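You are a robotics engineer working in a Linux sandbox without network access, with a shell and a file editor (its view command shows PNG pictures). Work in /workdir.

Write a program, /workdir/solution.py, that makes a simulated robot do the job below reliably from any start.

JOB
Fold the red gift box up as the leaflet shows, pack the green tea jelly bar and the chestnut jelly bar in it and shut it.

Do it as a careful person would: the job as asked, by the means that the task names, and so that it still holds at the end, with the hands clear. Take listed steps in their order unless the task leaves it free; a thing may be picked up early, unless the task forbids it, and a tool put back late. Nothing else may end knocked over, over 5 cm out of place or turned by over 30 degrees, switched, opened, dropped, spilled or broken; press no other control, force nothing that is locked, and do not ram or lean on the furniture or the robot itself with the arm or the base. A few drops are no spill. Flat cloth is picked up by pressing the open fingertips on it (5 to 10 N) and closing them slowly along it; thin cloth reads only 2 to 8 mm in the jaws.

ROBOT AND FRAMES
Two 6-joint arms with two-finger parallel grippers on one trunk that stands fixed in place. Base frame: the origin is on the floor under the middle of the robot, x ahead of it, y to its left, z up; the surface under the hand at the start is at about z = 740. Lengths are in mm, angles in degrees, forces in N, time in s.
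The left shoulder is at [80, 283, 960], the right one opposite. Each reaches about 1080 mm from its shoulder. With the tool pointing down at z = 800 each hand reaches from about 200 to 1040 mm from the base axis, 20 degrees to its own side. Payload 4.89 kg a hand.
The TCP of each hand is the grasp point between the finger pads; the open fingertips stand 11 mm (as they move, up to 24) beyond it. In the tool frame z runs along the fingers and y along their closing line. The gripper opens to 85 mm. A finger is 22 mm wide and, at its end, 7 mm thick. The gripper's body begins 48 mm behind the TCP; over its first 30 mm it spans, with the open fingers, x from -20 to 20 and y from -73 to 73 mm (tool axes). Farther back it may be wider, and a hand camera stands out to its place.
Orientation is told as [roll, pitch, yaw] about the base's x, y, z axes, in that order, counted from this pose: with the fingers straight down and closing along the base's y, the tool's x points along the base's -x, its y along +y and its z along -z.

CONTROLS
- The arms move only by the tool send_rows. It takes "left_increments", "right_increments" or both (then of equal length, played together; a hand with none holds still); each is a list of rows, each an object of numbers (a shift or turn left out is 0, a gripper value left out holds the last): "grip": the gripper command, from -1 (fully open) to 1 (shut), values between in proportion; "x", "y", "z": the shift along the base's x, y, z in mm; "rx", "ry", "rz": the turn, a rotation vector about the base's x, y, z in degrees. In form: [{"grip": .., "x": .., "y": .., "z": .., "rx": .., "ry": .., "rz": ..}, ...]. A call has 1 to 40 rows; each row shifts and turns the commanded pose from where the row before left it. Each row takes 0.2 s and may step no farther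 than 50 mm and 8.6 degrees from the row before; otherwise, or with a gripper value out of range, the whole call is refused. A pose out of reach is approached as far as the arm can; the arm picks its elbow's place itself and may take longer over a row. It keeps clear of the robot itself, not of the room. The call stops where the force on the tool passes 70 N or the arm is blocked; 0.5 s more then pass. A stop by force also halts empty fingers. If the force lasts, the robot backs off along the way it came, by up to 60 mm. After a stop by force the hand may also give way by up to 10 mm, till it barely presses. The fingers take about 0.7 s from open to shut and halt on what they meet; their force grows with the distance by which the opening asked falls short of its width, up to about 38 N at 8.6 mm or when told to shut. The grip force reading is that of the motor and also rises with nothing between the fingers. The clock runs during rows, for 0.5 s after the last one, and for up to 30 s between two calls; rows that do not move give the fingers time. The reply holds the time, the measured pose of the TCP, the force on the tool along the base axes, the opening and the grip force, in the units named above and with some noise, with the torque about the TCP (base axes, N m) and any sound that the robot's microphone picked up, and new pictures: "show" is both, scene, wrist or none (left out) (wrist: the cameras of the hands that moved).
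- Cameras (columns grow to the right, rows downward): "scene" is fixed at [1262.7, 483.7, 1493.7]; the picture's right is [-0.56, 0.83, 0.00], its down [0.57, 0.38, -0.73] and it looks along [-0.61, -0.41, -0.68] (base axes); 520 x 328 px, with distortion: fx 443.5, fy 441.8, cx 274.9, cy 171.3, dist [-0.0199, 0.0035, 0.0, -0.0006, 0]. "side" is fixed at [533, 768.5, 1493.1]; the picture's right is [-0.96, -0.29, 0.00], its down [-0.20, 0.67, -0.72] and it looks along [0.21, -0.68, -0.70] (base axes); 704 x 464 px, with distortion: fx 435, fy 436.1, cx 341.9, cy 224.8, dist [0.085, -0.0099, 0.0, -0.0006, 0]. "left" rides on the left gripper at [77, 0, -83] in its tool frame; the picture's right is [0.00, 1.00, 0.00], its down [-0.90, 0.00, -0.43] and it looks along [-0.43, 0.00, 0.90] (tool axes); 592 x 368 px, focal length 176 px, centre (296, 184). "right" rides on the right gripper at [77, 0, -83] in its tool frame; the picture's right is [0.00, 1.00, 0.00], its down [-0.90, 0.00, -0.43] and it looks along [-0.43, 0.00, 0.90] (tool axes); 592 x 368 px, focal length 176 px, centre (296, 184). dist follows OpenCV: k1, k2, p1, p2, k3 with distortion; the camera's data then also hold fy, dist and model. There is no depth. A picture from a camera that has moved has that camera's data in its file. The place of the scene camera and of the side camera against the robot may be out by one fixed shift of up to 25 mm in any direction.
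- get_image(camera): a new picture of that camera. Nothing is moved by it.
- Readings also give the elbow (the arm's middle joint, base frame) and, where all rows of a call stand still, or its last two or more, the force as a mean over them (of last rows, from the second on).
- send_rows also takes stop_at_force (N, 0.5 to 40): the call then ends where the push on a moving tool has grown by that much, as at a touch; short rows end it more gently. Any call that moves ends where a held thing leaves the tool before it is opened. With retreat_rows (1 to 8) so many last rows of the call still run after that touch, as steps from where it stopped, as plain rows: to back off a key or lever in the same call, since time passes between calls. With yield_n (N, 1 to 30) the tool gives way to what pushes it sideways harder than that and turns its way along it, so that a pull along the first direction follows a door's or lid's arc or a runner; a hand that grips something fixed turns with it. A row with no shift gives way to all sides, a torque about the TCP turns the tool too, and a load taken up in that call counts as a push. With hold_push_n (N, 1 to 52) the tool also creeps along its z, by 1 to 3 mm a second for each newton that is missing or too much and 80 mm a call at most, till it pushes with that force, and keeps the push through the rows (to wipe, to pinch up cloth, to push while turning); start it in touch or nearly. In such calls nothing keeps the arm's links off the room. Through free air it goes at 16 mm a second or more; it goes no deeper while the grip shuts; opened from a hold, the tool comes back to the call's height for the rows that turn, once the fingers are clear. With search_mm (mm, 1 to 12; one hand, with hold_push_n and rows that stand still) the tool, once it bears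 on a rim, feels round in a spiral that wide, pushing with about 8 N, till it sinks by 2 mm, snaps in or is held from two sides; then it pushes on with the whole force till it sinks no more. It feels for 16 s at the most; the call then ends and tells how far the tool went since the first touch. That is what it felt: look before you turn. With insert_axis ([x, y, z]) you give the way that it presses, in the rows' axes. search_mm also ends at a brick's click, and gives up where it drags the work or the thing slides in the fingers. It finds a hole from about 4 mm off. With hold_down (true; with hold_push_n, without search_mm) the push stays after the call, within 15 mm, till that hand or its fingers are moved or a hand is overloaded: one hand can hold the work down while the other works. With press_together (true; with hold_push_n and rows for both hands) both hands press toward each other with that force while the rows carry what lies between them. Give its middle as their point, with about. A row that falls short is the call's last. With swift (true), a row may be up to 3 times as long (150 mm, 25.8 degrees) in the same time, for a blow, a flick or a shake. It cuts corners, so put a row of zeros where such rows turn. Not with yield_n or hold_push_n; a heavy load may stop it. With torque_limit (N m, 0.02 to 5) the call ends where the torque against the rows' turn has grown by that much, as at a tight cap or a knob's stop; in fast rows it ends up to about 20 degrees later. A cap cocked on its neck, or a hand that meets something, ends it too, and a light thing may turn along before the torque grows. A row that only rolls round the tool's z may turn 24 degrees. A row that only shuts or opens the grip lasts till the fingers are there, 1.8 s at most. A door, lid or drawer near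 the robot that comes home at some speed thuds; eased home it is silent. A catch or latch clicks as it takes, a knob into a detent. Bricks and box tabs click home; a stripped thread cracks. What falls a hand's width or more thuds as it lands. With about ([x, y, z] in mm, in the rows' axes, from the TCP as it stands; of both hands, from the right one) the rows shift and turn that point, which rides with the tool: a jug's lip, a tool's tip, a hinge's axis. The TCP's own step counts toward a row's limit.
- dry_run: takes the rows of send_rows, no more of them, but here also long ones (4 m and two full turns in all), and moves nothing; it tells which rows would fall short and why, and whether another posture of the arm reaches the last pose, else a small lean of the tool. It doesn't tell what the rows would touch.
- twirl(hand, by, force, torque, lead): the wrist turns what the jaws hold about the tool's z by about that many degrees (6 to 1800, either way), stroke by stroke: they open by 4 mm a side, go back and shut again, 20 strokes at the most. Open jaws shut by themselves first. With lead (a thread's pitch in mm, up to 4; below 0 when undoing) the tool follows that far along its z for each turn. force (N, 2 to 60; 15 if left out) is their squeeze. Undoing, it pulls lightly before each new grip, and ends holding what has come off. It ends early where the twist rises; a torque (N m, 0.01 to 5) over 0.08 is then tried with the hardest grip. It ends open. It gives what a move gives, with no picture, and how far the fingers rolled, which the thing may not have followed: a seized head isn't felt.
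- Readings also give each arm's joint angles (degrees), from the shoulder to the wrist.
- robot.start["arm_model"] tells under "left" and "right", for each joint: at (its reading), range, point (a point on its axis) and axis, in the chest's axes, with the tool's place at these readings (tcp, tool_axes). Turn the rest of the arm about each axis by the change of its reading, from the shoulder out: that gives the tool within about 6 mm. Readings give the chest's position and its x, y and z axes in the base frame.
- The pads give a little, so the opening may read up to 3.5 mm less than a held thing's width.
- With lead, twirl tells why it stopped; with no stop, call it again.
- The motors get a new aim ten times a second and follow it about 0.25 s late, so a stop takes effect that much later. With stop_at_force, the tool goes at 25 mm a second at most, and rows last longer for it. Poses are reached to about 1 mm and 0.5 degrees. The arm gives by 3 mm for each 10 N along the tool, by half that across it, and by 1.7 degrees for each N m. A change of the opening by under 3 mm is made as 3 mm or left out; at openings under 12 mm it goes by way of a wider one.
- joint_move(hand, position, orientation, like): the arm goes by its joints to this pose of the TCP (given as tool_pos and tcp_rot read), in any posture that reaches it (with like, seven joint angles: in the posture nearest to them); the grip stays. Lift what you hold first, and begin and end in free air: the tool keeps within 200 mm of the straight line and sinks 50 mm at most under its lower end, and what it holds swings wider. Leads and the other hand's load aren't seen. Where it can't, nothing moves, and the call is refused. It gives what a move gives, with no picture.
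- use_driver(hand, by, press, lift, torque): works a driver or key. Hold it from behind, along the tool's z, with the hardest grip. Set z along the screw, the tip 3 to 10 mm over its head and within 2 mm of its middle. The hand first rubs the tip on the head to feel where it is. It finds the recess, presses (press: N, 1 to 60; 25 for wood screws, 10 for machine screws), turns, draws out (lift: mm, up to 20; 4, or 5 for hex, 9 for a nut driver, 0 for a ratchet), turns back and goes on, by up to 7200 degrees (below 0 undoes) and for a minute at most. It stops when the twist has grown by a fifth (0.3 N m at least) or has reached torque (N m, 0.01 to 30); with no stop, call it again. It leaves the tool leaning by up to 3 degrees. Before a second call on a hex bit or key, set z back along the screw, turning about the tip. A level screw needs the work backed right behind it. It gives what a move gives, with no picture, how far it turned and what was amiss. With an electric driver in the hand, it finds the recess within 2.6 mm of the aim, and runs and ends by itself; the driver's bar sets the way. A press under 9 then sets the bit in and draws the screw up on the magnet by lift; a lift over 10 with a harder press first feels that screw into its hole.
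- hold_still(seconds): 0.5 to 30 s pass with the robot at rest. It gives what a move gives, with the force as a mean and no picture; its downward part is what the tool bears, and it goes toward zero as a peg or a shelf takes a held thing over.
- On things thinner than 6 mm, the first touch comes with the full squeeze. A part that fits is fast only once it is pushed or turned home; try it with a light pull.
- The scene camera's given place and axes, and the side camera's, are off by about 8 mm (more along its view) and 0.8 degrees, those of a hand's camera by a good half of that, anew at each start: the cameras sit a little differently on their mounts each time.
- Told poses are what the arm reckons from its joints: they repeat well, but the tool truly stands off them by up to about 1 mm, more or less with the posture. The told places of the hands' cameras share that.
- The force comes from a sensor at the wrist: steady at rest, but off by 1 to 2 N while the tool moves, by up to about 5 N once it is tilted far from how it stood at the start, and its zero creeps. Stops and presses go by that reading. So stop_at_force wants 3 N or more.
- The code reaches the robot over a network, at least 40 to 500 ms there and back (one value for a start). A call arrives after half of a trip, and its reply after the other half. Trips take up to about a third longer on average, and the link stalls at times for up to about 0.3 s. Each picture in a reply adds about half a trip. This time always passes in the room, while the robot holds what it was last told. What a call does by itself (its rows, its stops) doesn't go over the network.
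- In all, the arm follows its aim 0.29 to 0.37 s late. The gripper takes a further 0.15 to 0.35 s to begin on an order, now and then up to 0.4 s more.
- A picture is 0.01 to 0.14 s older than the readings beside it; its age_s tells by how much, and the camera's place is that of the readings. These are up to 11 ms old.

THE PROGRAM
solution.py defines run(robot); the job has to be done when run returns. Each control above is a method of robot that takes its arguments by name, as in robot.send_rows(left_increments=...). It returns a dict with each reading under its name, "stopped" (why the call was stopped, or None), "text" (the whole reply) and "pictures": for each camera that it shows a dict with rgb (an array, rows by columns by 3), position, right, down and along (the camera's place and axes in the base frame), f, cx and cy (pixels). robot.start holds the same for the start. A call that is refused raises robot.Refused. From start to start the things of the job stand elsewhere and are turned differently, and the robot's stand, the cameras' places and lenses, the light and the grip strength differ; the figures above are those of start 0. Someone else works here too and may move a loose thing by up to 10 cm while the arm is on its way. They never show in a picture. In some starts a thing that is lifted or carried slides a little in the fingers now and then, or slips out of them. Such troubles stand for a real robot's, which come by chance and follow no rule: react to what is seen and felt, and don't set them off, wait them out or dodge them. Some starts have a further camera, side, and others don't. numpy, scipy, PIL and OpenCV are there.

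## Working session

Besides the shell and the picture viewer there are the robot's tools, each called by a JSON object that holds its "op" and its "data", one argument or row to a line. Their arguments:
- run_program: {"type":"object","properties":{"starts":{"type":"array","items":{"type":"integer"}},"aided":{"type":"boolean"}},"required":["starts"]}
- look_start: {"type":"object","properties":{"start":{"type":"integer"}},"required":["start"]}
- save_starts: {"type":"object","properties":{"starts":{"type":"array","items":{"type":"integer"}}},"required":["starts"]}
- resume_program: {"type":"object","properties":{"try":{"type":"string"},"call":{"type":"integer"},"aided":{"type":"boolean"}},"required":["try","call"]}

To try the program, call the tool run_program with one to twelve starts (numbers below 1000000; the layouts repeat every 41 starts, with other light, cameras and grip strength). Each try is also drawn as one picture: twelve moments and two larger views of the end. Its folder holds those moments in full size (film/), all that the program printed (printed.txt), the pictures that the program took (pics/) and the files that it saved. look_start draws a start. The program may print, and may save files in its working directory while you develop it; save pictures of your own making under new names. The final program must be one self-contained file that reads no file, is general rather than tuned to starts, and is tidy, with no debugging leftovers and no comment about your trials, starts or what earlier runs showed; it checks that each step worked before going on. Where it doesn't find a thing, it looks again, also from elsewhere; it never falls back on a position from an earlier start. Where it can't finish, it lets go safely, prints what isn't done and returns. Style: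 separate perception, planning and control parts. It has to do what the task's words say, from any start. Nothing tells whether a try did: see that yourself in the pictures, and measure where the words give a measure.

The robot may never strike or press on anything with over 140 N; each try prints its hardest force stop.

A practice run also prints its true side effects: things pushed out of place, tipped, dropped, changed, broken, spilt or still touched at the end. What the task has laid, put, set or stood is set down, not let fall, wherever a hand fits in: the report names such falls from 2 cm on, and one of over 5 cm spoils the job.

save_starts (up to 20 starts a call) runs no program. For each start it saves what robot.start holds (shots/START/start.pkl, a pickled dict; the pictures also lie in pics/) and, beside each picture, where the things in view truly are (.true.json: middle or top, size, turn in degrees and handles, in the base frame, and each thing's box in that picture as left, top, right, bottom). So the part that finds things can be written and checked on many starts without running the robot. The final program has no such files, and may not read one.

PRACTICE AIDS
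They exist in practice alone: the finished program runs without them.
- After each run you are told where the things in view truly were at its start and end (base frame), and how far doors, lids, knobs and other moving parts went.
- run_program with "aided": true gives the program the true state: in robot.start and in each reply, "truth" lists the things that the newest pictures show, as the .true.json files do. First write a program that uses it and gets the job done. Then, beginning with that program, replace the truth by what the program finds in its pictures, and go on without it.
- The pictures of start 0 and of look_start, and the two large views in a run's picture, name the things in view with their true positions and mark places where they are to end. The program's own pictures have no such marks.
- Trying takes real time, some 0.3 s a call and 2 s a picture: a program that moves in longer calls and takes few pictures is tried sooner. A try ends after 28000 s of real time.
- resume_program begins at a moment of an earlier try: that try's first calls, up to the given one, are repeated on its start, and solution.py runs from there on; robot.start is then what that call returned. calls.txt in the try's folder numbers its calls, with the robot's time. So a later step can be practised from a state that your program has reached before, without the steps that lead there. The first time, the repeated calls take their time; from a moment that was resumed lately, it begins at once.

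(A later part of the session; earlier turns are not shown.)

```bash
cd /workdir; cat src/10_base.py src/20_shapes.py src/30_sight.py
```

```text
"""Folds the red gift box, packs the two jelly bars in it and shuts it.

Parts: the shapes of the things, perception, planning, control, and the job that ties them together.
Lengths are in mm, angles in degrees, forces in N.
"""
import re

import cv2
import numpy as np
from scipy import ndimage
from scipy.spatial.transform import Rotation

HAND = {-1: "left", 1: "right"}         # by side: the sign of x in the box frame
UP = np.array([0.0, 0.0, 1.0])
DOWN = np.diag([-1.0, 1.0, -1.0])       # tool axes at roll = pitch = yaw = 0
ROUGH_TABLE_HEIGHT = 740.0              # until it is seen and felt
GIVE = 0.3                              # mm for each N along the tool


class Failed(Exception):
    """A step did not work."""


def vec(*values):
    return np.array(values, float)


def sin(degrees):
    return np.sin(np.radians(degrees))


def cos(degrees):
    return np.cos(np.radians(degrees))


def wrap(degrees, period=360.0):
    return (degrees + period / 2) % period - period / 2


def turn(degrees):
    """Rotation matrix about z."""
    return vec((cos(degrees), -sin(degrees), 0), (sin(degrees), cos(degrees), 0), (0, 0, 1))


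class Frame:
    """A level frame: origin in base coordinates and yaw."""

    def __init__(self, origin, yaw):
        self.origin, self.yaw = np.array(origin, float), float(yaw)
        self.axes = turn(yaw)

    def to_base(self, points):
        return np.asarray(points, float) @ self.axes.T + self.origin

    def from_base(self, points):
        return (np.asarray(points, float) - self.origin) @ self.axes

    def pose(self, point, axes, tool_point, *gap):
        """The TCP pose that puts tool_point at point, with the jaws' opening if one is given."""
        axes = self.axes @ axes
        return (self.to_base(point) - axes @ tool_point, axes, *gap)


# ======================================================================================
# The things. Box frame: origin under the middle of the box's floor, x to its right,
# y toward the lid, z up. A fold's angle is 0 when flat and grows as it is folded in.
# ======================================================================================

CARD = 1.5
BAR = vec(52, 100, 23)
BARS = {-1: ("green tea jelly bar", "green"), 1: ("chestnut jelly bar", "yellow")}


def _across(*half):
    """An outline that is the same on both sides, from its right half."""
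    return list(half) + [(-x, y) for x, y in reversed(half)]


# name: (the panel it hangs on, a point of its crease, the way it lies from there, its outline when flat)
PANELS = {
    "floor": (None, (0, 0), (0, 0), _across((91, -64.5), (91, 64.5))),
    "front wall": ("floor", (0, -64.5), (0, -1), _across((91, -116.5), (91, -64.5))),
    "wall top": ("front wall", (0, -116.5), (0, -1), _across((88.5, -121.5), (91, -116.5))),
    "inner wall": ("wall top", (0, -121.5), (0, -1), _across((86.3, -172), (88.5, -121.5))),
    "back wall": ("floor", (0, 64.5), (0, 1), _across((91, 64.5), (91, 116.6))),
    "lid": ("back wall", (0, 116.6), (0, 1), _across((87.5, 116.6), (87.5, 238.7))),
    "flap": ("lid", (0, 238.7), (0, 1), _across((84.7, 238.7), (71.5, 283.5))),
}
for _side, _name in HAND.items():
    for _panel, (_parent, *_plan) in {
        "side": ("floor", (91, 0), (1, 0), (91, -62.25), (143, -62.25), (143, 62.25), (91, 62.25)),
        "front ear": (_name + " side", (0, -62.25), (0, -1),
                      (92.5, -122.7), (132.7, -122.7), (142, -101), (142, -62.25), (92.5, -62.25)),
        "back ear": (_name + " side", (0, 62.25), (0, 1),
                     (92.5, 62.25), (142, 62.25), (142, 98), (132.7, 119.5), (92.5, 119.5)),
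        "wing": ("lid", (87.5, 0), (1, 0), (87.5, 120), (103, 125.5), (114, 137), (124, 152), (133.5, 174),
                 (133.5, 216.7), (87.5, 235.3)),
        "tab": ("inner wall", (0, -172), (0, -1), (33, -173.7), (67, -173.7), (67, -165), (33, -165)),
    }.items():
        _crease, _way, *_outline = [(_side * x, y) for x, y in _plan]
        PANELS[f"{_name} {_panel}"] = (_parent, _crease, _way, _outline)


def slab(outline, thickness):
    return vec(*[(x, y, z) for z in (0, thickness) for x, y in outline])


def box_parts(folds):
    """The corners of each panel in the box frame, for the angles of the folds."""
    placed, parts = {None: (np.eye(3), np.zeros(3))}, []
    for name, (parent, crease, (dx, dy), outline) in PANELS.items():
        axes, shift = placed[parent]
        if folds.get(name):
            hinge = vec(*crease, CARD / 2)
            bend = Rotation.from_rotvec(folds[name] * vec(dy, -dx, 0), degrees=True).as_matrix()
            axes, shift = axes @ bend, shift + axes @ (hinge - bend @ hinge)
        placed[name] = axes, shift
        parts.append(slab(outline, CARD) @ axes.T + shift)
    return parts


def bar_parts(_folds=None):
    x, y = BAR[:2] / 2
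    return [slab(_across((x, -y), (x, y)), BAR[2])]


# ======================================================================================
# Perception: the known shapes are fitted to the outlines that the hand cameras see.
# ======================================================================================

class View:
    """One picture of a hand's camera, sorted by colour."""

    def __init__(self, hand, picture):
        self.hand = hand
        self.position = vec(*picture["position"])
        self.axes = np.stack([picture[key] for key in ("right", "down", "along")], 1)
        self.focal, self.middle = picture["f"], vec(picture["cx"], picture["cy"]) - 0.5
        self.rgb = np.asarray(picture["rgb"], np.float32)
        red, green, blue = cv2.split(cv2.GaussianBlur(self.rgb, (0, 0), 0.7))
        total = red + green + blue + 30
        blueness = (blue - red) / total
        bluish = blueness[(blueness > 0.01) & (total > 250)]
        blueness -= (np.median(bluish) if len(bluish) > 2000 else 0.08) - 0.1       # takes the colour cast out
        self.masks = {
            "red": ((red - 2 * green + blue) / total > 0.08) & (blueness < -0.12),
            "green": ((green - red) / total > 0.03) & ((green - blue) / total > 0.06),
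            "yellow": ((green - blue) / total > 0.13) & (red > green) & (red < 2 * green - blue)
            | (np.minimum(red, green) > 240) & (green - blue > 45),         # in glare
            "mat": (blueness > 0.045) & (blue > green) & (total > 90),
            "hand": (blueness < 0.005) & (total < 230),
        }

    def camera(self, mount):
        """Place and axes, with the mount's error (a shift and a small turn) taken out."""
        return (self.position + self.axes @ mount[:3],
                self.axes @ Rotation.from_rotvec(mount[3:], degrees=True).as_matrix())

    def project(self, points, mount):
        position, axes = self.camera(mount)
        seen = (points - position) @ axes
        return self.middle + self.focal * seen[..., :2] / np.maximum(seen[..., 2:], 10.0)

    def votes(self, colour):
        """For each pixel: 1 where it shows that colour, -1 where it shows what the thing would hide."""
        behind = self.masks["mat"] if colour == "red" else self.masks["mat"] | self.masks["red"]
        return self.masks[colour].astype(np.float32) - behind


def sample(image, pixels):
    pixels = pixels.astype(np.float32)
    return cv2.remap(image, pixels[..., 0], pixels[..., 1], cv2.INTER_LINEAR)


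def paint(shape, outlines):
    """A mask of the convex hulls of the outlines, given as (column, row)."""
    mask = np.zeros(shape, np.uint8)
    for outline in outlines:
        cv2.fillConvexPoly(mask, cv2.convexHull(np.round(16 * outline).astype(np.int32)), 1, shift=4)
    return mask


def outline_marks(view, outlines, colour, reach):
    """Looks for the thing's edge across its expected outline.

    Gives for each edge point found the corners it lies between, how far between them, the outline's
    normal and the point itself; and at how many places the outline was looked for.
    """
    covered = paint(view.rgb.shape[:2], outlines).astype(np.float32)
    ends, shares, normals, first = [], [], [], 0
    for outline in outlines:
        hull = cv2.convexHull(outline.astype(np.float32), returnPoints=False)[:, 0]
        for a, b in zip(hull, np.roll(hull, -1)):
            along = outline[b] - outline[a]
            length = np.linalg.norm(along)
            if 5 < length < 1000:
                for share in np.linspace(2.5 / length, 1 - 2.5 / length, int(length / 3)):
                    ends.append((first + a, first + b))
                    shares.append([share])
                    normals.append(vec(along[1], -along[0]) / length)
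        first += len(outline)
    ends, shares = np.array(ends, int).reshape(-1, 2), np.reshape(shares, (-1, 1))
    normals, corners = np.reshape(normals, (-1, 2)), np.concatenate(outlines)
    points = corners[ends[:, 0]] * (1 - shares) + corners[ends[:, 1]] * shares
    free = np.all((points > 4) & (points < vec(*covered.shape[::-1]) - 5), 1)
    if not free.any():
        return ends[free], shares[free], normals[free], points[free], 0
    free &= sample(covered, points[:, None] + normals[:, None] * vec(1.8, 3, 5)[:, None]).max(1) < 0.5
    ends, shares, normals, points = ends[free], shares[free], normals[free], points[free]
    if not free.any():
        return ends, shares, normals, points, 0

    steps = np.arange(-reach - 2.5, reach + 2.6, 0.5)
    lines = points[:, None] + normals[:, None] * steps[:, None]
    shown, hand = view.masks[colour], view.masks["hand"]
    votes = sample(shown.astype(np.float32) - (~shown & ~hand), lines)
    beyond = sample((~shown & (~hand | view.masks["red"])).astype(np.float32), lines) > 0.6
    tint = sample(view.rgb @ TINTS[colour].astype(np.float32), lines)
    inner, outer = slice(None, -10), slice(10, None)
    drop = (tint[:, 3:-7] - tint[:, 7:-3]) * (votes[:, inner] > 0.5) * beyond[:, outer]
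    best = np.argmax(drop * (1 - 0.4 * np.abs(steps[5:-5]) / reach), 1)
    found = drop[np.arange(len(best)), best] > 10
    edge = np.take_along_axis(tint, best[:, None] + np.arange(11), 1)
    inside = np.clip((edge - edge[:, -1:]) / np.maximum(edge[:, :1] - edge[:, -1:], 1), 0, 1)
    offsets = steps[best] + 0.5 * (inside.sum(1) - 0.5)
    marks = ends, shares, normals, points + normals * offsets[:, None]
    return (*(values[found] for values in marks), int(np.count_nonzero(np.all(votes[:, (0, -1)], 1))))


TINTS = {"red": vec(1, 0, -1), "green": vec(-0.5, 1, -0.5), "yellow": vec(0, 1, -1)}
CELL = 4.0                              # of the maps of the table top


def map_cells(middle, reach):
    """A square of points on the table top, rows along x and columns along y."""
    steps = np.arange(-int(reach / CELL), int(reach / CELL) + 1) * CELL
    return middle + np.stack([*np.meshgrid(steps, steps, indexing="ij"), np.zeros((len(steps),) * 2)], -1)


class Eyes:
    """Finds the table, the box and the bars; knows the table's height and how the cameras sit."""

    def __init__(self, table_height):
        self.height = table_height
        self.mounts = {hand: np.zeros(6) for hand in HAND.values()}
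        self.agreement = 0.0            # of the last outline fitted

    def _mapped(self, view, image, cells):
        return sample(image.astype(np.float32), view.project(cells, self.mounts[view.hand]))

    def _outlines(self, view, parts, frame):
        return [view.project(frame.to_base(part), self.mounts[view.hand]) for part in parts]

    def search(self, views, parts, colour, middle, reach, yaws, within=None):
        """The frame, up to `reach` from the middle, whose shape covers most of that colour."""
        middle, shapes = vec(*middle[:2], self.height), {}
        for view in views:
            camera = view.camera(self.mounts[view.hand])[0] - middle
            for yaw in yaws:
                turned = [part @ turn(yaw).T for part in parts]
                shapes[view, yaw] = [(camera + (part - camera) * camera[2] / (camera[2] - part[:, 2:]))[:, 1::-1] / CELL
                                     for part in turned]
        half = min(150, int(max(np.abs(outline).max() for shape in shapes.values() for outline in shape)) + 1)
        cells = map_cells(middle, reach + half * CELL)
        maps = {view: self._mapped(view, view.votes(colour), cells) for view in views}
        places = cells[half:-half, half:-half]
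        best = 0.0, None
        for yaw in yaws:
            stencils = {view: paint((2 * half + 1,) * 2, [outline + half for outline in shapes[view, yaw]])
                        for view in views}
            scores = sum(cv2.matchTemplate(maps[view], stencil.astype(np.float32), cv2.TM_CCORR)
                         for view, stencil in stencils.items())
            if within:
                scores = scores * within(places)
            if scores.max() > best[0]:
                best = scores.max(), Frame(places[np.unravel_index(scores.argmax(), scores.shape)], yaw)
        return best[1]

    def _fit(self, views, colour, model, values, spreads, reaches):
        """Adjusts the values of model(values) -> (parts in the base frame, mounts) to the edges seen.

        Gives them with the share of the visible outline that agrees.
        """
        first, values, agreeing, tried = vec(*values), vec(*values), 0, 0
        for reach in reaches:
            parts, mounts = model(values)
            marks = [outline_marks(view, [view.project(part, mounts[view.hand]) for part in parts], colour, reach)
                     for view in views]

            def misses(trial):
                parts, mounts = model(trial)
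                corners, gaps = np.concatenate(parts), []
                for view, (ends, shares, normals, points, _) in zip(views, marks):
                    pixels = view.project(corners, mounts[view.hand])
                    expected = pixels[ends[:, 0]] * (1 - shares) + pixels[ends[:, 1]] * shares
                    gaps.append(np.sum((expected - points) * normals, 1))
                return np.concatenate(gaps)

            gaps = misses(values)
            slopes = np.stack([(misses(values + 0.05 * unit) - gaps) / 0.05 for unit in np.eye(len(values))], 1)
            step, stiffness = np.zeros(len(values)), 1 / vec(*spreads) ** 2
            for _ in range(8):
                weights = 1 / (1 + ((gaps + slopes @ step) * 6 / reach) ** 2)
                step = -np.linalg.solve(slopes.T @ (slopes * weights[:, None]) + np.diag(stiffness),
                                        slopes.T @ (gaps * weights) + stiffness * (values - first))
            values = values + step
            agreeing, tried = np.count_nonzero(np.abs(gaps + slopes @ step) < 1.2), sum(m[-1] for m in marks)
        return values, agreeing / max(tried, 25)

    def calibrate(self, views, frame, felt=False):
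        """Learns the cameras' mounts and, unless it was felt, the table's height from the flat blank."""
        flat = box_parts({})

        def model(values):
            placed = Frame((*values[:2], values[3]), values[2])
            return [placed.to_base(part) for part in flat], dict(zip(HAND.values(), values[4:].reshape(2, 6)))

        values = [*frame.origin[:2], frame.yaw, self.height, *np.concatenate(list(self.mounts.values()))]
        spreads = [100, 100, 30, 0.01 if felt else 20] + 2 * [3, 3, 3, 0.4, 0.4, 0.4]
        values, agreement = self._fit(views, "red", model, values, spreads, (12, 8, 5, 3, 3))
        if agreement < 0.65:
            return None
        self.height, self.mounts = values[3], model(values)[1]
        return Frame((*values[:2], self.height), values[2])

    def refine(self, views, shape, colour, frame, folds, loose=(), play=0.01):
        """Fits the frame and the folds named; gives None where the outline does not agree.

        Play in the height makes up for the camera's error along its view, which tells from close by.
        """
        def model(values):
            placed = Frame(values[:3], values[3])
            return [placed.to_base(part) for part in shape({**folds, **dict(zip(loose, values[4:]))})], self.mounts

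        values = [*frame.origin[:2], self.height, frame.yaw] + [folds.get(name, 0.0) for name in loose]
        spreads = [30, 30, play, 10] + [2] * len(loose)
        values, self.agreement = self._fit(views, colour, model, values, spreads, (8, 5, 3, 3))
        if self.agreement < 0.55 or abs(values[2] - self.height) > 8:
            return None
        folds.update(zip(loose, values[4:]))
        return Frame((*values[:2], self.height), values[3])

    def _likeliest_angle(self, views, frame, folds, name):
        """Tries a fold at all angles; keeps the expected one unless the pictures speak against it."""
        expected, votes = folds.get(name, 0.0), [view.votes("red") for view in views]

        def score(angle):
            parts = box_parts({**folds, name: angle})
            return sum(float(np.sum(vote * paint(vote.shape, self._outlines(view, parts, frame))))
                       for view, vote in zip(views, votes)) - 1.5 * abs(angle - expected)
        return max([expected, *range(-50 if "ear" in name else 0, 131, 10)], key=score)

    def box(self, views, frame, folds, unsure=()):
        """Finds the box near where it was; corrects the angles in `folds` that are named as unsure."""
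        for reach, yaws in ((24, range(-6, 7, 3)), (140, range(-45, 46, 3))):
            found = self.search(views, box_parts(folds), "red", frame.origin, reach, frame.yaw + vec(*yaws))
            if found is None:
                continue
            angles = dict(folds)
            found = self.refine(views, box_parts, "red", found, angles) or found
            for name in unsure:
                angles[name] = self._likeliest_angle(views, found, angles, name)
            found = self.refine(views, box_parts, "red", found, angles, unsure)
            if found and (self.agreement > 0.8 or reach > 100):
                folds.update(angles)
                return found
        return None

    def bar(self, views, colour, middle, reach, within=None, rough=False):
        """Finds a bar that lies flat or, if rough, just where its colour is."""
        yaws = np.arange(-180, 0, 7.5)
        found = self.search(views, bar_parts(), colour, middle, reach, yaws, within)
        found = found and self.search(views, bar_parts(), colour, found.origin, 60, yaws, within)
        return found if rough else found and self.refine(views, bar_parts, colour, found, {}, play=1.0)

    def table(self, views, blank):
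        """Maps the free part of the table top: the mat, and what lies flat or small on it."""
        middle = vec(700, 0, self.height)
        cells = map_cells(middle, 720)
        mat = np.max([self._mapped(view, view.masks["mat"], cells) for view in views], 0) > 0.5
        mat = ndimage.binary_opening(mat, iterations=2)
        free = mat | (paint(mat.shape, [(blank.to_base(part) - cells[0, 0])[:, 1::-1] / CELL
                                        for part in box_parts({})]) > 0)
        labels, _ = ndimage.label(ndimage.binary_closing(free, iterations=2))
        free = labels == np.bincount(labels[labels > 0], minlength=1).argmax()
        free = ndimage.binary_fill_holes(ndimage.binary_closing(free, np.ones((13, 13))))
        return Table(cells[0, 0], free)


class Table:
    """Where on the table top there is room."""

    def __init__(self, corner, free):
        self.corner = corner
        self.clearance = CELL * ndimage.distance_transform_edt(np.pad(free, 1))[1:-1, 1:-1]
        starts = free.argmax(0)
        first = int(np.median(starts[free.any(0)]))
        self.near = corner[0] + CELL * first
        beyond = ~free[first + 40:]
        self.ends = np.where(free[first + 40], self.near + CELL * (39 + beyond.argmax(0)), np.inf)

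    def _index(self, values, axis):
        return np.clip(np.round((values - self.corner[axis]) / CELL).astype(int), 0, len(self.ends) - 1)

    def room(self, points):
        """How far points lie from the table's edge and from what stands on it."""
        return self.clearance[self._index(points[..., 0], 0), self._index(points[..., 1], 1)]

    def far(self, ys):
        """How far along x the table is free at each y."""
        return self.ends[self._index(ys, 1)]
```

```bash
cd /workdir; cat src/40_plan.py src/50_hands.py
```

```text
# ======================================================================================
# Planning: where the box is to lie, and the paths of the hands. A path is a list of
# (TCP position, tool axes[, opening]) in the base frame. Nothing here moves the robot.
# ======================================================================================

SQUARE = -90.0                          # the box's yaw with its front toward the robot
EASY_X = 590.0                          # where both hands get at the box best
SHOULDER = vec(80, 283, 960)            # the left one
UPRIGHT_REACH = 850.0                   # from it, of a hand that points straight down at a bar
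SLOT, BESIDE = 35.0, 195.0              # from the box's middle: a bar in its place, and with room round it outside
RIGHT, BACK = vec(1, 0, 0), vec(0, 1, 0)


def tip(gap=0.0):
    """The point between the fingertips' ends, in the tool frame, at an opening."""
    return vec(0, 0, np.sqrt(57.5 ** 2 - (gap / 2 - 5.7) ** 2) - 33.2)


TIP = tip()


def tool_axes(camera, up=UP):
    """Tool axes with the fingers pointing against `up` and the camera toward `camera`."""
    z = -np.asarray(up, float) / np.linalg.norm(up)
    x = camera - z * (camera @ z)
    x = x / np.linalg.norm(x)
    return np.stack([x, np.cross(z, x), z], 1)


def outward(side, lean=0.0):
    """Tool axes in the box frame, with the camera and the lean toward the hand's own side."""
    return tool_axes(side * RIGHT, vec(side * sin(lean), 0, cos(lean)))


def overview_pose(side, x, height, y=220):
    return vec(x, -side * y, height + 390), DOWN, 85


def look_pose(side, middle):
    return Frame(middle, SQUARE).pose((side * 110, 0, 215), outward(side, 30), TIP, 0)


def reaching_pose(side, point):
    """The shut fingers on a point, leaning toward their shoulder so as to reach far."""
    return Frame(point, 0).pose((0, 0, 0), tool_axes(vec(-0.3, -side, 0), vec(-0.25, -0.15 * side, 1)), TIP, 0)


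class Places:
    """Where the box lies for each stage, between the table's edge and what stands behind."""

    def __init__(self, table, height):
        def behind(y):
            return table.far(y + np.arange(-100, 101, CELL)).min()

        y = max(np.arange(-60, 61, 20), key=lambda y: min(behind(y) - table.near, 500) - 0.2 * abs(y))
        near, far = table.near, behind(y)
        if far - near > 478:
            tray = min(max(EASY_X, near + 190), far - 298)
        else:
            tray = min(near + 139, far - 298)   # the inner wall's edge stands well out over the table's
        lid = min(far - 365, max(EASY_X - 55, near + 38))
        shut = max(lid, min(EASY_X - 30, far - 275))
        self.tray, self.lid, self.shut = (Frame((x, y, height), SQUARE) for x in (tray, lid, shut))


def blank_rim():
    """Points along the convex outline of the flat blank."""
    corners = cv2.convexHull(np.concatenate(box_parts({}))[:, :2].astype(np.float32))[:, 0]
    rim = np.concatenate([np.linspace(a, b, 12) for a, b in zip(corners, np.roll(corners, -1, 0))])
    return np.pad(rim, ((0, 0), (0, 1)))


def sweep(start, goal, table):
    """The frames through which the flat blank is slid and turned to the goal."""
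    middle, rim, angle = vec(0, 55, 0), blank_rim(), wrap(goal.yaw - start.yaw)
    angle += np.clip(0.4 * angle, -9, 9)    # the fingertips slip a little
    frames, near = [start], min(table.near, goal.to_base(rim)[:, 0].min())
    for share in np.linspace(0, 1, int(abs(angle) / 8) + 3)[1:]:
        yaw = start.yaw + share * angle
        origin = (1 - share) * start.to_base(middle) + share * goal.to_base(middle) - turn(yaw) @ middle
        points = Frame(origin, yaw).to_base(rim)
        origin[0] += min(max(0.0, near - points[:, 0].min()), (table.far(points[:, 1]) - points[:, 0]).min() - 15)
        frames.append(Frame(origin, yaw))
    return frames


def sweep_paths(frames):
    """The paths of both hands' fingertips on the blank, for one stroke; half way they lie abreast."""
    if abs(frames[-1].yaw - frames[0].yaw) > 110:
        frames = frames[:len(frames) // 2 + 1]
    to_box = frames[len(frames) // 2].axes.T
    return {hand: [reaching_pose(side, frame.to_base(to_box @ vec(0, -104 * side, CARD))) for frame in frames]
            for side, hand in HAND.items()}


def raised(path, height):
    return [(position + height * UP, *rest) for position, *rest in path]


def leeway(points, frames, places):
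    """How far points keep from the blank on its way and from where the fingers work beside the box."""
    gaps = []
    for frame, width in [(frame, 143) for frame in frames] + [(places.tray, 190), (places.lid, 190)]:
        beyond = np.abs(frame.from_base(points)[..., :2] - (0, 55)) - (width, 229)
        gaps.append(np.linalg.norm(np.maximum(beyond, 0), axis=-1))
    return np.min(gaps, 0)


def parking_place(side, bar, frames, places, table):
    """The nearest place on the bar's own side where it is out of the way."""
    spots = map_cells(places.tray.to_base((side * 400, 30, 0)), 170)[::2, ::2].reshape(-1, 3)
    cost = (np.linalg.norm(spots - bar.origin, axis=1) + 10 * np.maximum(0, 90 - leeway(spots, frames, places))
            + 20 * np.maximum(0, 70 - table.room(spots)))
    return Frame(spots[cost.argmin()], SQUARE)


def as_gripped(side, bar):
    """The bar's frame, turned by half a turn where that takes the camera away from the table's middle."""
    easy = SQUARE + 35 * side
    return Frame(bar.origin, easy + wrap(bar.yaw - easy, 180))


def bar_pose(bar, height, *gap):
    """The hand on a bar whose underside is that high."""
    return bar.pose((0, 0, 8 + height), tool_axes(-BACK), tip(BAR[0]), *gap)


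def bar_slot(box, side):
    return Frame(box.to_base((side * SLOT, 2, 0)), box.yaw)


def in_box(bar, box):
    return np.all(np.abs(box.from_base(bar.origin)[:2]) < (91, 64))


def easier_place(side, bar, box, walls, askew):
    """Where to drag a bar that is too far off, too close to a wall or askew; None if it can be gripped."""
    def around(x, y):
        return box.from_base(bar.to_base(slab(_across((x, -y), (x, y)), 0)))[:, :2]

    from_shoulder = (bar.origin - SHOULDER * (1, -side, 1)) * (1, 1, 0)
    distance, (x, y, _) = np.linalg.norm(from_shoulder), box.from_base(bar.origin)
    if distance > UPRIGHT_REACH:
        return bar.origin - from_shoulder * (1 - (UPRIGHT_REACH - 50) / distance)
    if walls and in_box(bar, box):
        hemmed_in = side * x < 28 or np.any(np.abs(around(39, 11) - (0, 2)) > (86, 57))
        return bar_slot(box, side).origin if askew or hemmed_in else None
    hemmed_in = walls and np.all(np.abs(around(75, 20) - (0, 85)) < (95, 155), 1).any()
    return box.to_base((np.sign(x) * max(BESIDE, abs(x) + 40), y, 0)) if askew or hemmed_in else None


def fence_path(box, side):
    """A hand goes down beside the box, so that it stays where it is while a bar is dragged in it."""
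    return [reaching_pose(side, box.to_base((side * x, 0, z))) for x, z in ((135, 190), (125, 20), (106, 20))]


def carry_path(bar, box, side):
    """Takes a bar low over the table to the box, and over its wall to above its place."""
    def abreast(x, height):
        return bar_pose(Frame(box.to_base((x, 2, 0)), box.yaw), height)

    start, slot = box.from_base(bar.origin)[0], side * SLOT
    if in_box(bar, box):
        return [bar_pose(bar, 12), abreast(slot, 12)]
    beside = np.sign(start) * BESIDE
    return [bar_pose(bar, 12), abreast(np.sign(start) * max(abs(start), BESIDE), 12), abreast(beside, 12),
            abreast(beside, 66), abreast(slot, 66)]


class Panel:
    """The paths that raise a panel lying on the table, with the narrow face of the shut fingers."""

    def __init__(self, box, edge, out, depth):
        self.box, self.edge, self.out, self.depth = box, vec(*edge, 0), out, depth
        self.axes, self.lead, self.clear = tool_axes(out), TIP - vec(11, 0, 0), depth + 35

    def at(self, beyond, height):
        return self.box.pose(self.edge + beyond * self.out + height * UP, self.axes, self.lead, 0)

    def on_arc(self, angle, short, sink=0.0):
        """The fingertip at an angle round the crease, that much short of the panel's edge."""
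        radius = self.depth - short
        return self.at(radius * cos(angle) - self.depth, radius * sin(angle) - sink)

    def flick(self, top):
        """Lifts the edge by friction until the crease gives, so that it stays a little off the table."""
        return [self.at(self.depth * (cos(a) - 1) - 4.5 + 1.5 * a / top, self.depth * sin(a))
                for a in (0, 3, 9, *np.linspace(16, top, int(top / 8) - 1))]

    def fold(self, peak):
        """Folds the raised panel over to the peak, for card springs back by about half."""
        path = [self.at(4, 1), self.at(-1.8, 1)] + [self.on_arc(a, 2, 6) for a in (12, 17, 23, 30, 37, 45)]
        path += [self.on_arc(60, 8, 3), self.on_arc(75, 11)]
        path += [self.on_arc(a, 8, -1) for a in np.arange(90, peak, 15)] + [self.on_arc(peak, 7, -1)] * 2
        return path + [self.on_arc(a, 7, -2) for a in np.arange(peak - 20, 80, -20)] + [
            self.at(30 - self.depth, self.depth + 12), self.at(30 - self.depth, self.clear)]


def ear_path(box, side, end, stand):
    """Folds an ear (end: -1 front, 1 back) of a side that stands at that angle.

    The jaws turn it in like a fork, then pinch it against the side to set the crease.
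    """
    up, inward = vec(side * cos(stand), 0, sin(stand)), vec(-side * sin(stand), 0, cos(stand))
    hinge, away = vec(side * 91, end * 62.25, CARD / 2), end * BACK

    def jaws(beyond, inside, height, gap, twist):
        axes = tool_axes(-away * cos(twist) - inward * sin(twist), up)
        return box.pose(hinge + height * up + beyond * away + inside * inward, axes, TIP, gap)

    def fork(angle, height=28, gap=5):
        return jaws(42 * cos(angle), 42 * sin(angle), height, gap, angle)

    def tongs(beyond, gap, clear=6, height=26):
        return jaws(beyond, gap / 2 - clear, height, gap, 90 - 90 * end)

    path = [jaws(31, -17, 85, 62, 14), jaws(31, -17, 28, 62, 14), jaws(33, -12, 28, 42, 14), jaws(36, -5, 28, 26, 14),
            jaws(39, 3, 28, 14, 14), fork(14), fork(14)]
    path += [fork(a) for a in (*range(21, 125, 8), *range(125, 70, -8))]
    path += [fork(70, 28, 20), fork(70, 80, 20), tongs(47, 53, 17, 80)]
    path += [tongs(47, 53, 17), tongs(20, 53, 17), tongs(0, 53, 17), tongs(-12, 44, 15), tongs(-24, 32, 9)]
    path += [tongs(-28, 24, 5), tongs(-28, 16, 3)] + [tongs(-28, 10, 1)] * 5
    path += [tongs(-28, 18, 1), tongs(-28, 26, 0), tongs(-28, 34, 0), tongs(-20, 42, 0), tongs(0, 42, 1),
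             tongs(18, 42, 3), tongs(18, 42, 3, 85)]
    return path


FRONT_GAP = 46                          # of the jaws that bring the front wall up


def front_path(box):
    """The right hand folds the raised inner wall over, brings the front wall up and turns to straddle it."""
    corner = tip(FRONT_GAP) + vec(-11, -FRONT_GAP / 2 - 3.5, 0)

    def at(y, z, camera=-BACK):
        return box.pose((29, y, z), tool_axes(camera), corner, FRONT_GAP)

    def on_arc(angle, radius, sink):
        return at(-119 - radius * cos(angle), radius * sin(angle) - sink)

    def on_inner_wall(wall):
        y, z = vec(-64.5, CARD / 2) + sum(length * vec(-cos(wall + angle), sin(wall + angle))
                                          for length, angle in ((52, 0), (5, 15), (36, 83)))
        return at(y, z)

    path = [at(-178, 8), at(-178, 3), at(-171, 3)] + [on_arc(a, 51, 6) for a in (12, 17, 23, 30, 37, 45)]
    path += [on_arc(60, 44, 3), on_arc(75, 39, 0), on_arc(88, 38, 0)]
    return path + [on_inner_wall(a) for a in np.linspace(16, 90, 14)] + [at(-25, 62), at(-25, 62, RIGHT)]


def creased_front_path(box, start):
    """Brings up a front wall that has sprung back to that angle, with the lower finger of leaning jaws."""
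    def at(wall, lean, above=0.0):
        axes = tool_axes(RIGHT, vec(0, -sin(lean), cos(lean)))
        point = (40, -66 - 46 * cos(wall), 46 * sin(wall) + above)
        return box.pose(point, axes, tip(FRONT_GAP) + (0, FRONT_GAP / 2, 0), FRONT_GAP)

    start = max(start - 25, 12)
    return [at(start, 38, 110), at(start, 38)] + [at(wall, 38) for wall in np.linspace(start, 90, 10)] + [at(90, 0)]


def straddle_path(box, stages):
    """The right hand's jaws across the front wall, from (outer finger's y, inner finger's y, height)."""
    return [box.pose((40, (outer + inner) / 2, z), outward(1), tip(inner - outer), inner - outer)
            for outer, inner, z in stages for _ in range(2)]


def ridge_pose(box, height, x=-55):
    """The left hand's shut fingers across the top of the front wall, tipped so as to bear on the inner wall."""
    return box.pose((x, -60, height), tool_axes(-BACK, vec(-0.5, 0.18, 1)), TIP + (0, 7, 0), 0)


def lid_point(x, wall, lid, along, inside=0.0):
    """A point of the lid, for the folds of the back wall and of the lid."""
    def ray(angle):
        return vec(0, cos(angle), sin(angle))
    return vec(x, 64.5, CARD / 2) + 52.1 * ray(wall) + along * ray(wall + lid) + inside * ray(wall + lid + 90)


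def wing_pose(box, wall, gap, above=0.0):
    """The right hand on the right wing, which serves as a handle for the back wall.

    It starts leaning away from the robot, the less the farther off the box is.
    """
    slope = np.interp(box.origin[0], (400, 590), (48, 68)) + 0.93 * wall
    point = lid_point(87.5, wall, 0, 62, 15) + above * UP
    return box.pose(point, tool_axes(-BACK, vec(0, cos(slope), sin(slope))), TIP, gap)


def lid_pose(box, wall, lid, along=82, x=68):
    """The right hand's shut fingers, from the side, against the lid's outer face."""
    axes = tool_axes(-BACK, vec(sin(60), 0, cos(60)))
    normal = vec(0, sin(wall + lid), -cos(wall + lid))
    depth = min(axes @ vec(a, b, -c) @ normal for a in (-11, 11) for b in (-7, 7) for c in (0, 22))
    return box.pose(lid_point(x, wall, lid, along, depth - CARD / 2), axes, TIP, 0)


def lid_paths(box, wall, lid):
    """The right hand's three paths: beside the open lid, under it till it tips over the box, and outward on it.

    The fingers bear near the lid's crease, or the wings would catch on the ears, and slide outward only
    once the lid leans well over, or they would lift the box.
    """
    wall, lid = np.clip(wall, 26, 80), np.clip(lid, 15, 45)
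    near = np.interp(lid, (20, 35), (28, 8))
    stages = [(wall - 6, 0, 35), *np.linspace((wall + 10, lid, near), (90, lid, near), 11),
              *np.linspace((90, lid, near), (90, 56, 24), 9)]
    entry = lid_pose(box, *stages[0], x=130)
    return (raised([entry], 130) + [entry], [lid_pose(box, *stage) for stage in stages],
            [lid_pose(box, *stage) for stage in np.linspace((90, 56, 24), (90, 60, 82), 7)])


def spread_paths(frames, *points):
    """Both hands' shut fingers inside the box, at (distance from its middle, height) in each of its frames."""
    return {hand: [frame.pose((side * x, -15, z), outward(side, 15), TIP, 0) for frame in frames for x, z in points]
            for side, hand in HAND.items()}


def stop_pose(box, off=0.0, height=30):
    """The left hand's shut fingers against the front wall, in line with the right hand's push."""
    return box.pose((60, -65.5 - off, height), tool_axes(-BACK, vec(0, -0.65, 1)), TIP - (11, 0, 0), 0)


def tuck_pose(box, lid, flap, along=30, off=0.0):
    """The left hand's shut fingers against the flap's outer face."""
    angle = 90 + lid + flap
    point = (lid_point(-5, 90, lid, 122.1) + along * vec(0, cos(angle), sin(angle))
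             + (CARD / 2 + off) * vec(0, sin(angle), -cos(angle)))
    return box.pose(point, tool_axes(-BACK, vec(-0.1, -0.5, 1)), TIP - (11, 0, 0), 0)


# ======================================================================================
# Control: paths become rows for the arms.
# ======================================================================================

def between(start, path, step, turn_step):
    """Fills a path of (position, axes[, opening]) with poses one row apart."""
    (here, axes), poses = start, []
    for there, new_axes, *gap in path:
        twist = Rotation.from_matrix(new_axes @ axes.T).as_rotvec(degrees=True)
        count = int(max(1, np.ceil(np.linalg.norm(there - here) / step - 1e-6),
                        np.ceil(np.linalg.norm(twist) / turn_step - 1e-6)))
        for part in np.arange(1, count + 1) / count:
            turned = Rotation.from_rotvec(part * twist, degrees=True).as_matrix() @ axes
            poses.append((here + part * (there - here), turned, *gap))
        here, axes = there, new_axes
    return poses


def rows_along(start, poses):
    (here, axes), rows = start, []
    for there, new_axes, *gap in poses:
        twist = Rotation.from_matrix(new_axes @ axes.T).as_rotvec(degrees=True)
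        rows.append(dict(zip(("x", "y", "z", "rx", "ry", "rz"), map(float, (*(there - here), *twist)))))
        if gap:
            rows[-1]["grip"] = float(np.clip(1 - gap[0] / 42.5, -1, 1))
        here, axes = there, new_axes
    return rows


class Hands:
    """Turns paths into rows and keeps track of what the arms were told."""

    def __init__(self, robot):
        self.robot, self.reply = robot, robot.start
        self.aim = {hand: self.pose(hand) for hand in HAND.values()}
        self.clicks = 0

    def pose(self, hand):
        tilt = Rotation.from_euler("xyz", self.reply[hand + "_tcp_rot"], degrees=True)
        return vec(*self.reply[hand + "_tool_pos"]), tilt.as_matrix() @ DOWN

    def point(self, hand, tool_point):
        position, axes = self.pose(hand)
        return position + axes @ tool_point

    def force(self, hand):
        return vec(*self.reply[hand + "_wrist_force"])

    def gap(self, hand):
        return self.reply[hand + "_finger_gap"]

    def move_both(self, paths, step=45.0, turn_step=8.4, rest=0, settle=False, restarts=3, exact=True, **options):
        """Plays a path for each hand named; tells whether a touch ended it.

        With settle the path ends in free air, and the next one starts from the pose measured there.
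        Card that leaves the jaws ends a call; the path is then taken up again, that many times.
        Without exact it may end as near as the arm gets.
        """
        rest = max(rest, 2 * settle)
        left = {hand: between(self.aim[hand], path, step, turn_step) for hand, path in paths.items()}
        while True:
            count = min(40, max(map(len, left.values())) + rest)
            rows = {hand + "_increments": (rows_along(self.aim[hand], poses) + [{"x": 0.0}] * 40)[:count]
                    for hand, poses in left.items()}
            self.reply = self.robot.send_rows(**rows, **options)
            self.clicks += str(self.reply.get("heard", "")).count("click")
            stopped = self.reply["stopped"] or ""
            if "left the tool" in stopped and restarts:
                restarts -= 1
                done = int(re.search(r"row (\d+)", stopped).group(1))
                self.aim.update({hand: self.pose(hand) for hand in paths})
                left = {hand: between(self.aim[hand], poses[min(done, len(poses)) - 1:], step, turn_step)
                        for hand, poses in left.items()}
                continue
            if stopped:
                self.aim.update({hand: self.pose(hand) for hand in paths})
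                if "stop_at_force" in options:
                    return True
                raise Failed("the arm met something: " + stopped)
            short = [str(why) for key, why in self.reply.items() if "out of reach" in key]
            if short:
                self.aim.update({hand: self.pose(hand) for hand in paths})
                if exact:
                    raise Failed("the arm cannot get there: " + short[0])
                return False
            for hand, poses in left.items():
                if poses:
                    self.aim[hand] = poses[:count][-1][:2]
                self._follow(hand, options.get("hold_push_n"), options.get("insert_axis"))
            left = {hand: poses[count:] for hand, poses in left.items()}
            if not any(left.values()):
                break
        if settle:
            self.aim.update({hand: self.pose(hand) for hand in paths})
        return False

    def _follow(self, hand, push, way):
        """Corrects the aim where the robot crept on by itself or fell short."""
        (aim, axes), there = self.aim[hand], self.pose(hand)[0]
        if push:
            way = vec(*way)
            give = (0.15 + 0.15 * (way @ axes[:, 2]) ** 2) * max(0.0, -self.force(hand) @ way)
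            self.aim[hand] = (aim + way * ((there - aim) @ way + give), axes)

    def move(self, hand, path, **options):
        return self.move_both({hand: path}, **options)

    def shift(self, hand, by, **options):
        here, axes = self.aim[hand]
        return self.move(hand, [(here + by, axes)], **options)

    def touch(self, hand, by, force=3.0):
        """Moves slowly till the hand meets something; tells whether it did."""
        axes = self.aim[hand][1]
        met = self.shift(hand, by, step=2.0, stop_at_force=force)
        self.aim[hand] = (self.aim[hand][0], axes)
        return met

    def push(self, hand, way, newtons, path=(), rest=0, **options):
        """Keeps up a push along `way` while the hand follows the path."""
        self.move(hand, path, rest=rest, hold_push_n=newtons, insert_axis=[float(v) for v in way], **options)
        return -self.force(hand) @ way

    def press(self, hand, newtons):
        """Presses straight down and keeps pressing while the other hand works."""
        return self.push(hand, -UP, newtons, rest=5, hold_down=True)

    def pictures(self, hands):
        """A new picture from each of these hands, which are at rest."""
        return [View(hand, self.robot.get_image(camera=hand)["pictures"][hand]) for hand in hands]
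```

```bash
cd /workdir; sed -n 1,300p src/60_job.py
```

```text
# ======================================================================================
# The job: each step is done, looked at, and done again if it did not work.
# ======================================================================================

TRIES = 3


class Job:
    def __init__(self, robot):
        self.hands, self.eyes = Hands(robot), Eyes(ROUGH_TABLE_HEIGHT)
        self.table = self.places = self.box = None
        self.folds, self.bars, self.askew = {}, {}, set()

    def steps(self):
        return [
            ("find the box and the bars", self.survey),
            ("lay the blank square to the robot", self.lay_out),
            ("fold the left side up", lambda: self.fold_side(-1)),
            ("fold the right side up", lambda: self.fold_side(1)),
            ("fold the left ears in", lambda: self.fold_ears(-1)),
            ("fold the right ears in", lambda: self.fold_ears(1)),
            ("fold the front wall over and lock its tabs", self.fold_front),
            ("crease the left wing", lambda: self.fold_wing(-1)),
            ("crease the right wing", lambda: self.fold_wing(1)),
            ("crease the flap", self.fold_flap),
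            ("fold the back wall up", self.fold_back),
            ("pack the " + BARS[-1][0], lambda: self.pack(-1)),
            ("pack the " + BARS[1][0], lambda: self.pack(-1, 1)),
            ("shut the lid", self.shut),
        ]

    # ---- looking

    def view_from(self, poses):
        paths = {HAND[side]: [pose] for side, pose in poses.items()}
        self.hands.move_both(paths, settle=True, exact=False)
        return self.hands.pictures(paths)

    def overview(self, x=None, y=220):
        x = self.table.near + 270 if x is None else x
        return self.view_from({side: overview_pose(side, x, self.eyes.height, y) for side in HAND})

    def other_views(self):
        """Pictures of the whole table, from one place after another."""
        for ahead, y in ((270, 220), (170, 330), (380, 300)):
            yield self.overview(self.table.near + ahead, y)

    def find_anywhere(self, views, folds):
        middle = (700, 0) if self.table is None else (self.table.near + 280, 0)
        yaws = SQUARE + np.arange(-60, 61, 4) if folds else np.arange(-180, 180, 4)
        return self.eyes.search(views, box_parts(folds), "red", middle, 360, yaws)

    def look(self, sides=HAND, hoped=None, feared=None):
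        """Finds the box anew; given the folds' angles that may have come about, it also sees what they are."""
        guesses = [{**self.folds, **angles} for angles in (hoped, feared) if angles] + [dict(self.folds)]

        def best(views, anywhere):
            fits = []
            for folds in guesses:
                start = self.find_anywhere(views, folds) if anywhere else self.box
                found = start and self.eyes.box(views, start, folds, list(hoped or ()))
                if found:
                    fits.append((self.eyes.agreement + 0.02 * (folds is guesses[0]), found, folds))
            return max(fits, key=lambda fit: fit[0], default=None)

        middle = self.box.to_base((0, 20 if self.folds.get("back wall") else 55, 0))
        middle[0] = min(middle[0], self.places.tray.origin[0] + 100)
        fit = best(self.view_from({side: look_pose(side, middle) for side in sides}), False)
        if fit is None and len(sides) == 2:
            fit = next(filter(None, (best(views, True) for views in self.other_views())), None)
        if fit is None:
            raise Failed("the box is not to be seen as it should be")
        _, self.box, self.folds = fit

    def find_bar(self, side, views=None):
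        """Finds a bar anywhere on the table; one whose shape does not fit from anywhere lies askew."""
        def seen_in(views, rough=False):
            return self.eyes.bar(views, BARS[side][1], (self.table.near + 320, -side * 200), 400,
                                 lambda points: self.table.room(points) > 10, rough)

        self.askew.discard(side)
        bar = views and seen_in(views) or next(filter(None, map(seen_in, self.other_views())), None)
        if bar is None:
            self.askew.add(side)
            bar = seen_in(self.overview(), rough=True)
        if bar is None:
            raise Failed(f"the {BARS[side][0]} is not to be seen")
        self.bars[side] = bar

    def survey(self):
        """Maps the table, feels its height, and learns from the flat blank how the cameras sit."""
        hands, eyes = self.hands, self.eyes
        hands.move_both({hand: [(vec(*here[:2], eyes.height + 390), axes)] for hand, (here, axes) in hands.aim.items()})
        for stations in (((470, 220), (700, 220)), ((420, 330), (600, 150), (780, 300)), ((520, 160), (660, 360))):
            far = [view for x, y in stations for view in self.overview(x, y)]
            blank = self.find_anywhere(far, {})
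            blank = blank and eyes.calibrate(far, blank)
            if not blank:
                continue
            self.table = eyes.table(far, blank)
            middle = blank.to_base((0, 55, 0))
            middle[:2] = min(middle[0], self.table.near + 300), np.clip(middle[1], -80, 80)
            near = self.view_from({side: look_pose(side, middle) for side in HAND})
            blank = eyes.calibrate(far + near, blank)
            if blank and self.feel_table(blank):
                self.box = eyes.calibrate(far + near, blank, felt=True)
                if self.box:
                    self.table = eyes.table(far, self.box)
                    self.places = Places(self.table, eyes.height)
                    return
        raise Failed("the flat box is not to be seen")

    def feel_table(self, blank):
        """Touches the blank's floor; tells whether it was at about the height seen."""
        hands, eyes = self.hands, self.eyes
        spot = blank.origin
        side = -1 if spot[1] > 0 else 1
        above = [Frame(spot, SQUARE).pose((0, 0, z), outward(side), TIP, 0) for z in (120, 40)]
        hands.move_both({HAND[side]: above, HAND[-side]: [overview_pose(-side, 550, eyes.height, 420)]}, settle=True)
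        hands.shift(HAND[side], -26 * UP, step=5.0, stop_at_force=4)
        met = hands.touch(HAND[side], -30 * UP)
        felt = hands.point(HAND[side], TIP)[2] - CARD
        hands.move(HAND[side], above[:1], settle=True)
        if met and abs(felt - eyes.height) < 14:
            eyes.height = felt
            return True
        return False

    # ---- trying again

    def back_off(self):
        """Sets down a bar that is held, loosens the jaws and takes both hands up."""
        hands, paths = self.hands, {}
        for hand in HAND.values():
            hands.aim[hand] = hands.pose(hand)
            if self.holds_bar(hand):
                hands.shift(hand, -90 * UP, step=5, stop_at_force=4, exact=False)
            here, axes = hands.aim[hand]
            gap = hands.gap(hand) + (12 if hands.reply[hand + "_grip_force"] > 5 else 0)
            paths[hand] = [(here, axes, gap)] * 4 + [(vec(*here[:2], max(here[2], self.eyes.height + 190)), axes)]
        hands.move_both(paths, step=25, settle=True, exact=False)

    def until(self, done, action, check, tries=TRIES):
        for _ in range(tries):
            if done():
                return
            try:
                action()
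            except Failed as trouble:
                print("Backing off:", trouble)
                self.back_off()
            check()
        if not done():
            raise Failed("it did not work in several tries")

    def fold(self, action, wanted, along=None, sprung=None):
        """Does a fold till it shows.

        wanted holds (least, expected, most) for each angle, along the angles that change with them,
        and sprung the angles to which the card goes back if it does not catch.
        """
        def done():
            return all(least <= self.folds.get(name, 0) <= most for name, (least, _, most) in wanted.items())

        hoped = {**{name: angles[1] for name, angles in wanted.items()}, **(along or {})}
        self.until(done, action, lambda: self.look(hoped=hoped, feared=sprung))

    # ---- laying the blank out

    def lay_out(self):
        def in_the_way():
            frames = sweep(self.box, self.places.tray, self.table)
            return [side for side, bar in self.bars.items()
                    if leeway(bar.to_base(bar_parts()[0]), frames, self.places).min() < 12]

        def done():
            end = sweep(self.box, self.places.tray, self.table)[-1]
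            return (abs(wrap(self.box.yaw - SQUARE)) < 4.5 and np.linalg.norm(self.box.origin - end.origin) < 25
                    and not in_the_way())

        def action():
            frames, blocking = sweep(self.box, self.places.tray, self.table), in_the_way()
            for side in blocking:
                self.park(side, parking_place(side, self.bars[side], frames, self.places, self.table))
            if not blocking:
                self.slide_blank(frames)

        def check():
            for views in self.other_views():
                found = self.find_anywhere(views, {})
                found = found and self.eyes.box(views, found, {})
                if found:
                    self.box = found
                    for side in BARS:
                        self.find_bar(side, views)
                    return
            raise Failed("the flat box is not to be seen")

        check()
        self.until(done, action, check, tries=12)

    def slide_blank(self, frames):
        """Presses both hands' fingertips on the blank, which then slides over the mat with them."""
        hands, paths = self.hands, sweep_paths(frames)
        hands.move_both({hand: raised(path[:1], 170) for hand, path in paths.items()}, settle=True, exact=False)
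        found = self.eyes.box(hands.pictures(paths), self.box, {})
        if found is None or np.linalg.norm(found.origin - self.box.origin) > 10:
            raise Failed("the blank is not where it was")
        hands.move_both({hand: raised(path[:1], 12) for hand, path in paths.items()})
        heights = dict.fromkeys(paths, -1.0)
        for _ in range(2):
            hands.move_both({hand: raised(path[:1], heights[hand]) for hand, path in paths.items()}, step=4, rest=2)
            for hand in paths:
                heights[hand] += GIVE * (hands.force(hand)[2] - 13)
        if min(hands.force(hand)[2] for hand in paths) < 6:
            raise Failed("the fingers met no card")
        hands.move_both({hand: raised(path, heights[hand]) for hand, path in paths.items()}, step=30)
        hands.move_both({hand: raised(path[-1:], 120) for hand, path in paths.items()})

    # ---- bars

    def easier_place(self, side):
        return easier_place(side, self.bars[side], self.box, bool(self.folds), side in self.askew)

    def within_grasp(self, side):
        """Tells whether a bar can be gripped; if not, draws it to an easier place with the fingertips on its top."""
        hands, hand, start, goal = self.hands, HAND[side], self.bars[side].origin, self.easier_place(side)
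        if goal is None:
            return True
        fence = fence_path(self.box, -side) if self.folds and in_box(self.bars[side], self.box) else None
        if fence:
            hands.move(HAND[-side], fence, step=25, rest=1)
        hands.move(hand, [reaching_pose(side, start + 190 * UP)], settle=True, exact=False)
        hands.move(hand, [reaching_pose(side, start + 70 * UP)], settle=True)
        if hands.touch(hand, -52 * UP):
            hands.push(hand, -UP, 6, rest=4)
            here, axes = hands.aim[hand]
            hands.push(hand, -UP, 6, [(here + 1.1 * (goal - start), axes)], step=6)
        hands.shift(hand, 110 * UP, settle=True, exact=False)
        if fence:
            hands.move(HAND[-side], fence[::-1])
        return False

    def pick(self, side):
        """Grips a bar across its width, after a look from right above it; gives its frame as gripped."""
        hands, hand, (name, colour) = self.hands, HAND[side], BARS[side]
        bar, height = as_gripped(side, self.bars[side]), 70
        gap = 60 if self.folds and in_box(bar, self.box) else 72
        hands.move(hand, [bar_pose(bar, 170, 85)], exact=False)
        for _ in range(2 * TRIES):
            if self.easier_place(side) is not None:
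                raise Failed(f"the fingers cannot get at the {name}")
            seen = self.eyes.bar(self.view_from({side: bar_pose(bar, height, gap)}), colour, bar.origin, 130)
            if seen is None:
                raise Failed(f"the {name} is not where it was")
            before, bar, self.bars[side] = bar, as_gripped(side, seen), seen
            moved = np.linalg.norm(bar.origin - before.origin) > 12
            if height < 70 and not moved:
                break
            height = 70 if moved else 26
            if moved:
                hands.move(hand, [bar_pose(before, height, gap)])
        hands.move(hand, [bar_pose(bar, 26, gap)], rest=1)
        if hands.move(hand, [bar_pose(bar, 0)], step=5, stop_at_force=8):
            raise Failed(f"the fingers came down on something at the {name}")
        hands.move(hand, [bar_pose(bar, 0, 48)], rest=5)
        self.check_grip(hand)
        return bar

    def holds_bar(self, hand):
        return 48.5 < self.hands.gap(hand) < 57 and self.hands.reply[hand + "_grip_force"] > 5

    def check_grip(self, hand):
        if not self.holds_bar(hand):
            raise Failed("the bar is not in the jaws")

    def carry(self, hand, path, place):
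        """Carries the bar to above a place and sets it down; if it cannot, brings it back out over the wall."""
        hands, low, height = self.hands, bar_pose(place, 18)[0][2], np.inf
        try:
            hands.move(hand, path, step=30, rest=1, restarts=0)
            self.check_grip(hand)
            while height > low and hands.move(hand, [bar_pose(place, 10)], step=5, stop_at_force=5, restarts=0):
                self.check_grip(hand)
                before, height = height, hands.aim[hand][0][2]
                if height > before - 3:     # a single stop may be just the jolt of the bar sliding in the jaws
                    raise Failed("the bar came down on something")
        except Failed:
            here, axes = hands.aim[hand]
            if self.holds_bar(hand) and here[2] > low:
                over_wall = raised([(vec(*here[:2], path[-1][0][2]), axes), path[-2]], 30)
                hands.move(hand, over_wall + path[-3:-2], step=30, restarts=0)
            raise
        self.set_down(hand, bar_pose(place, 0))

    def set_down(self, hand, pose):
        hands = self.hands
        hands.move(hand, [(pose[0] - 5 * UP, pose[1])], step=2, stop_at_force=3, restarts=0)
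```

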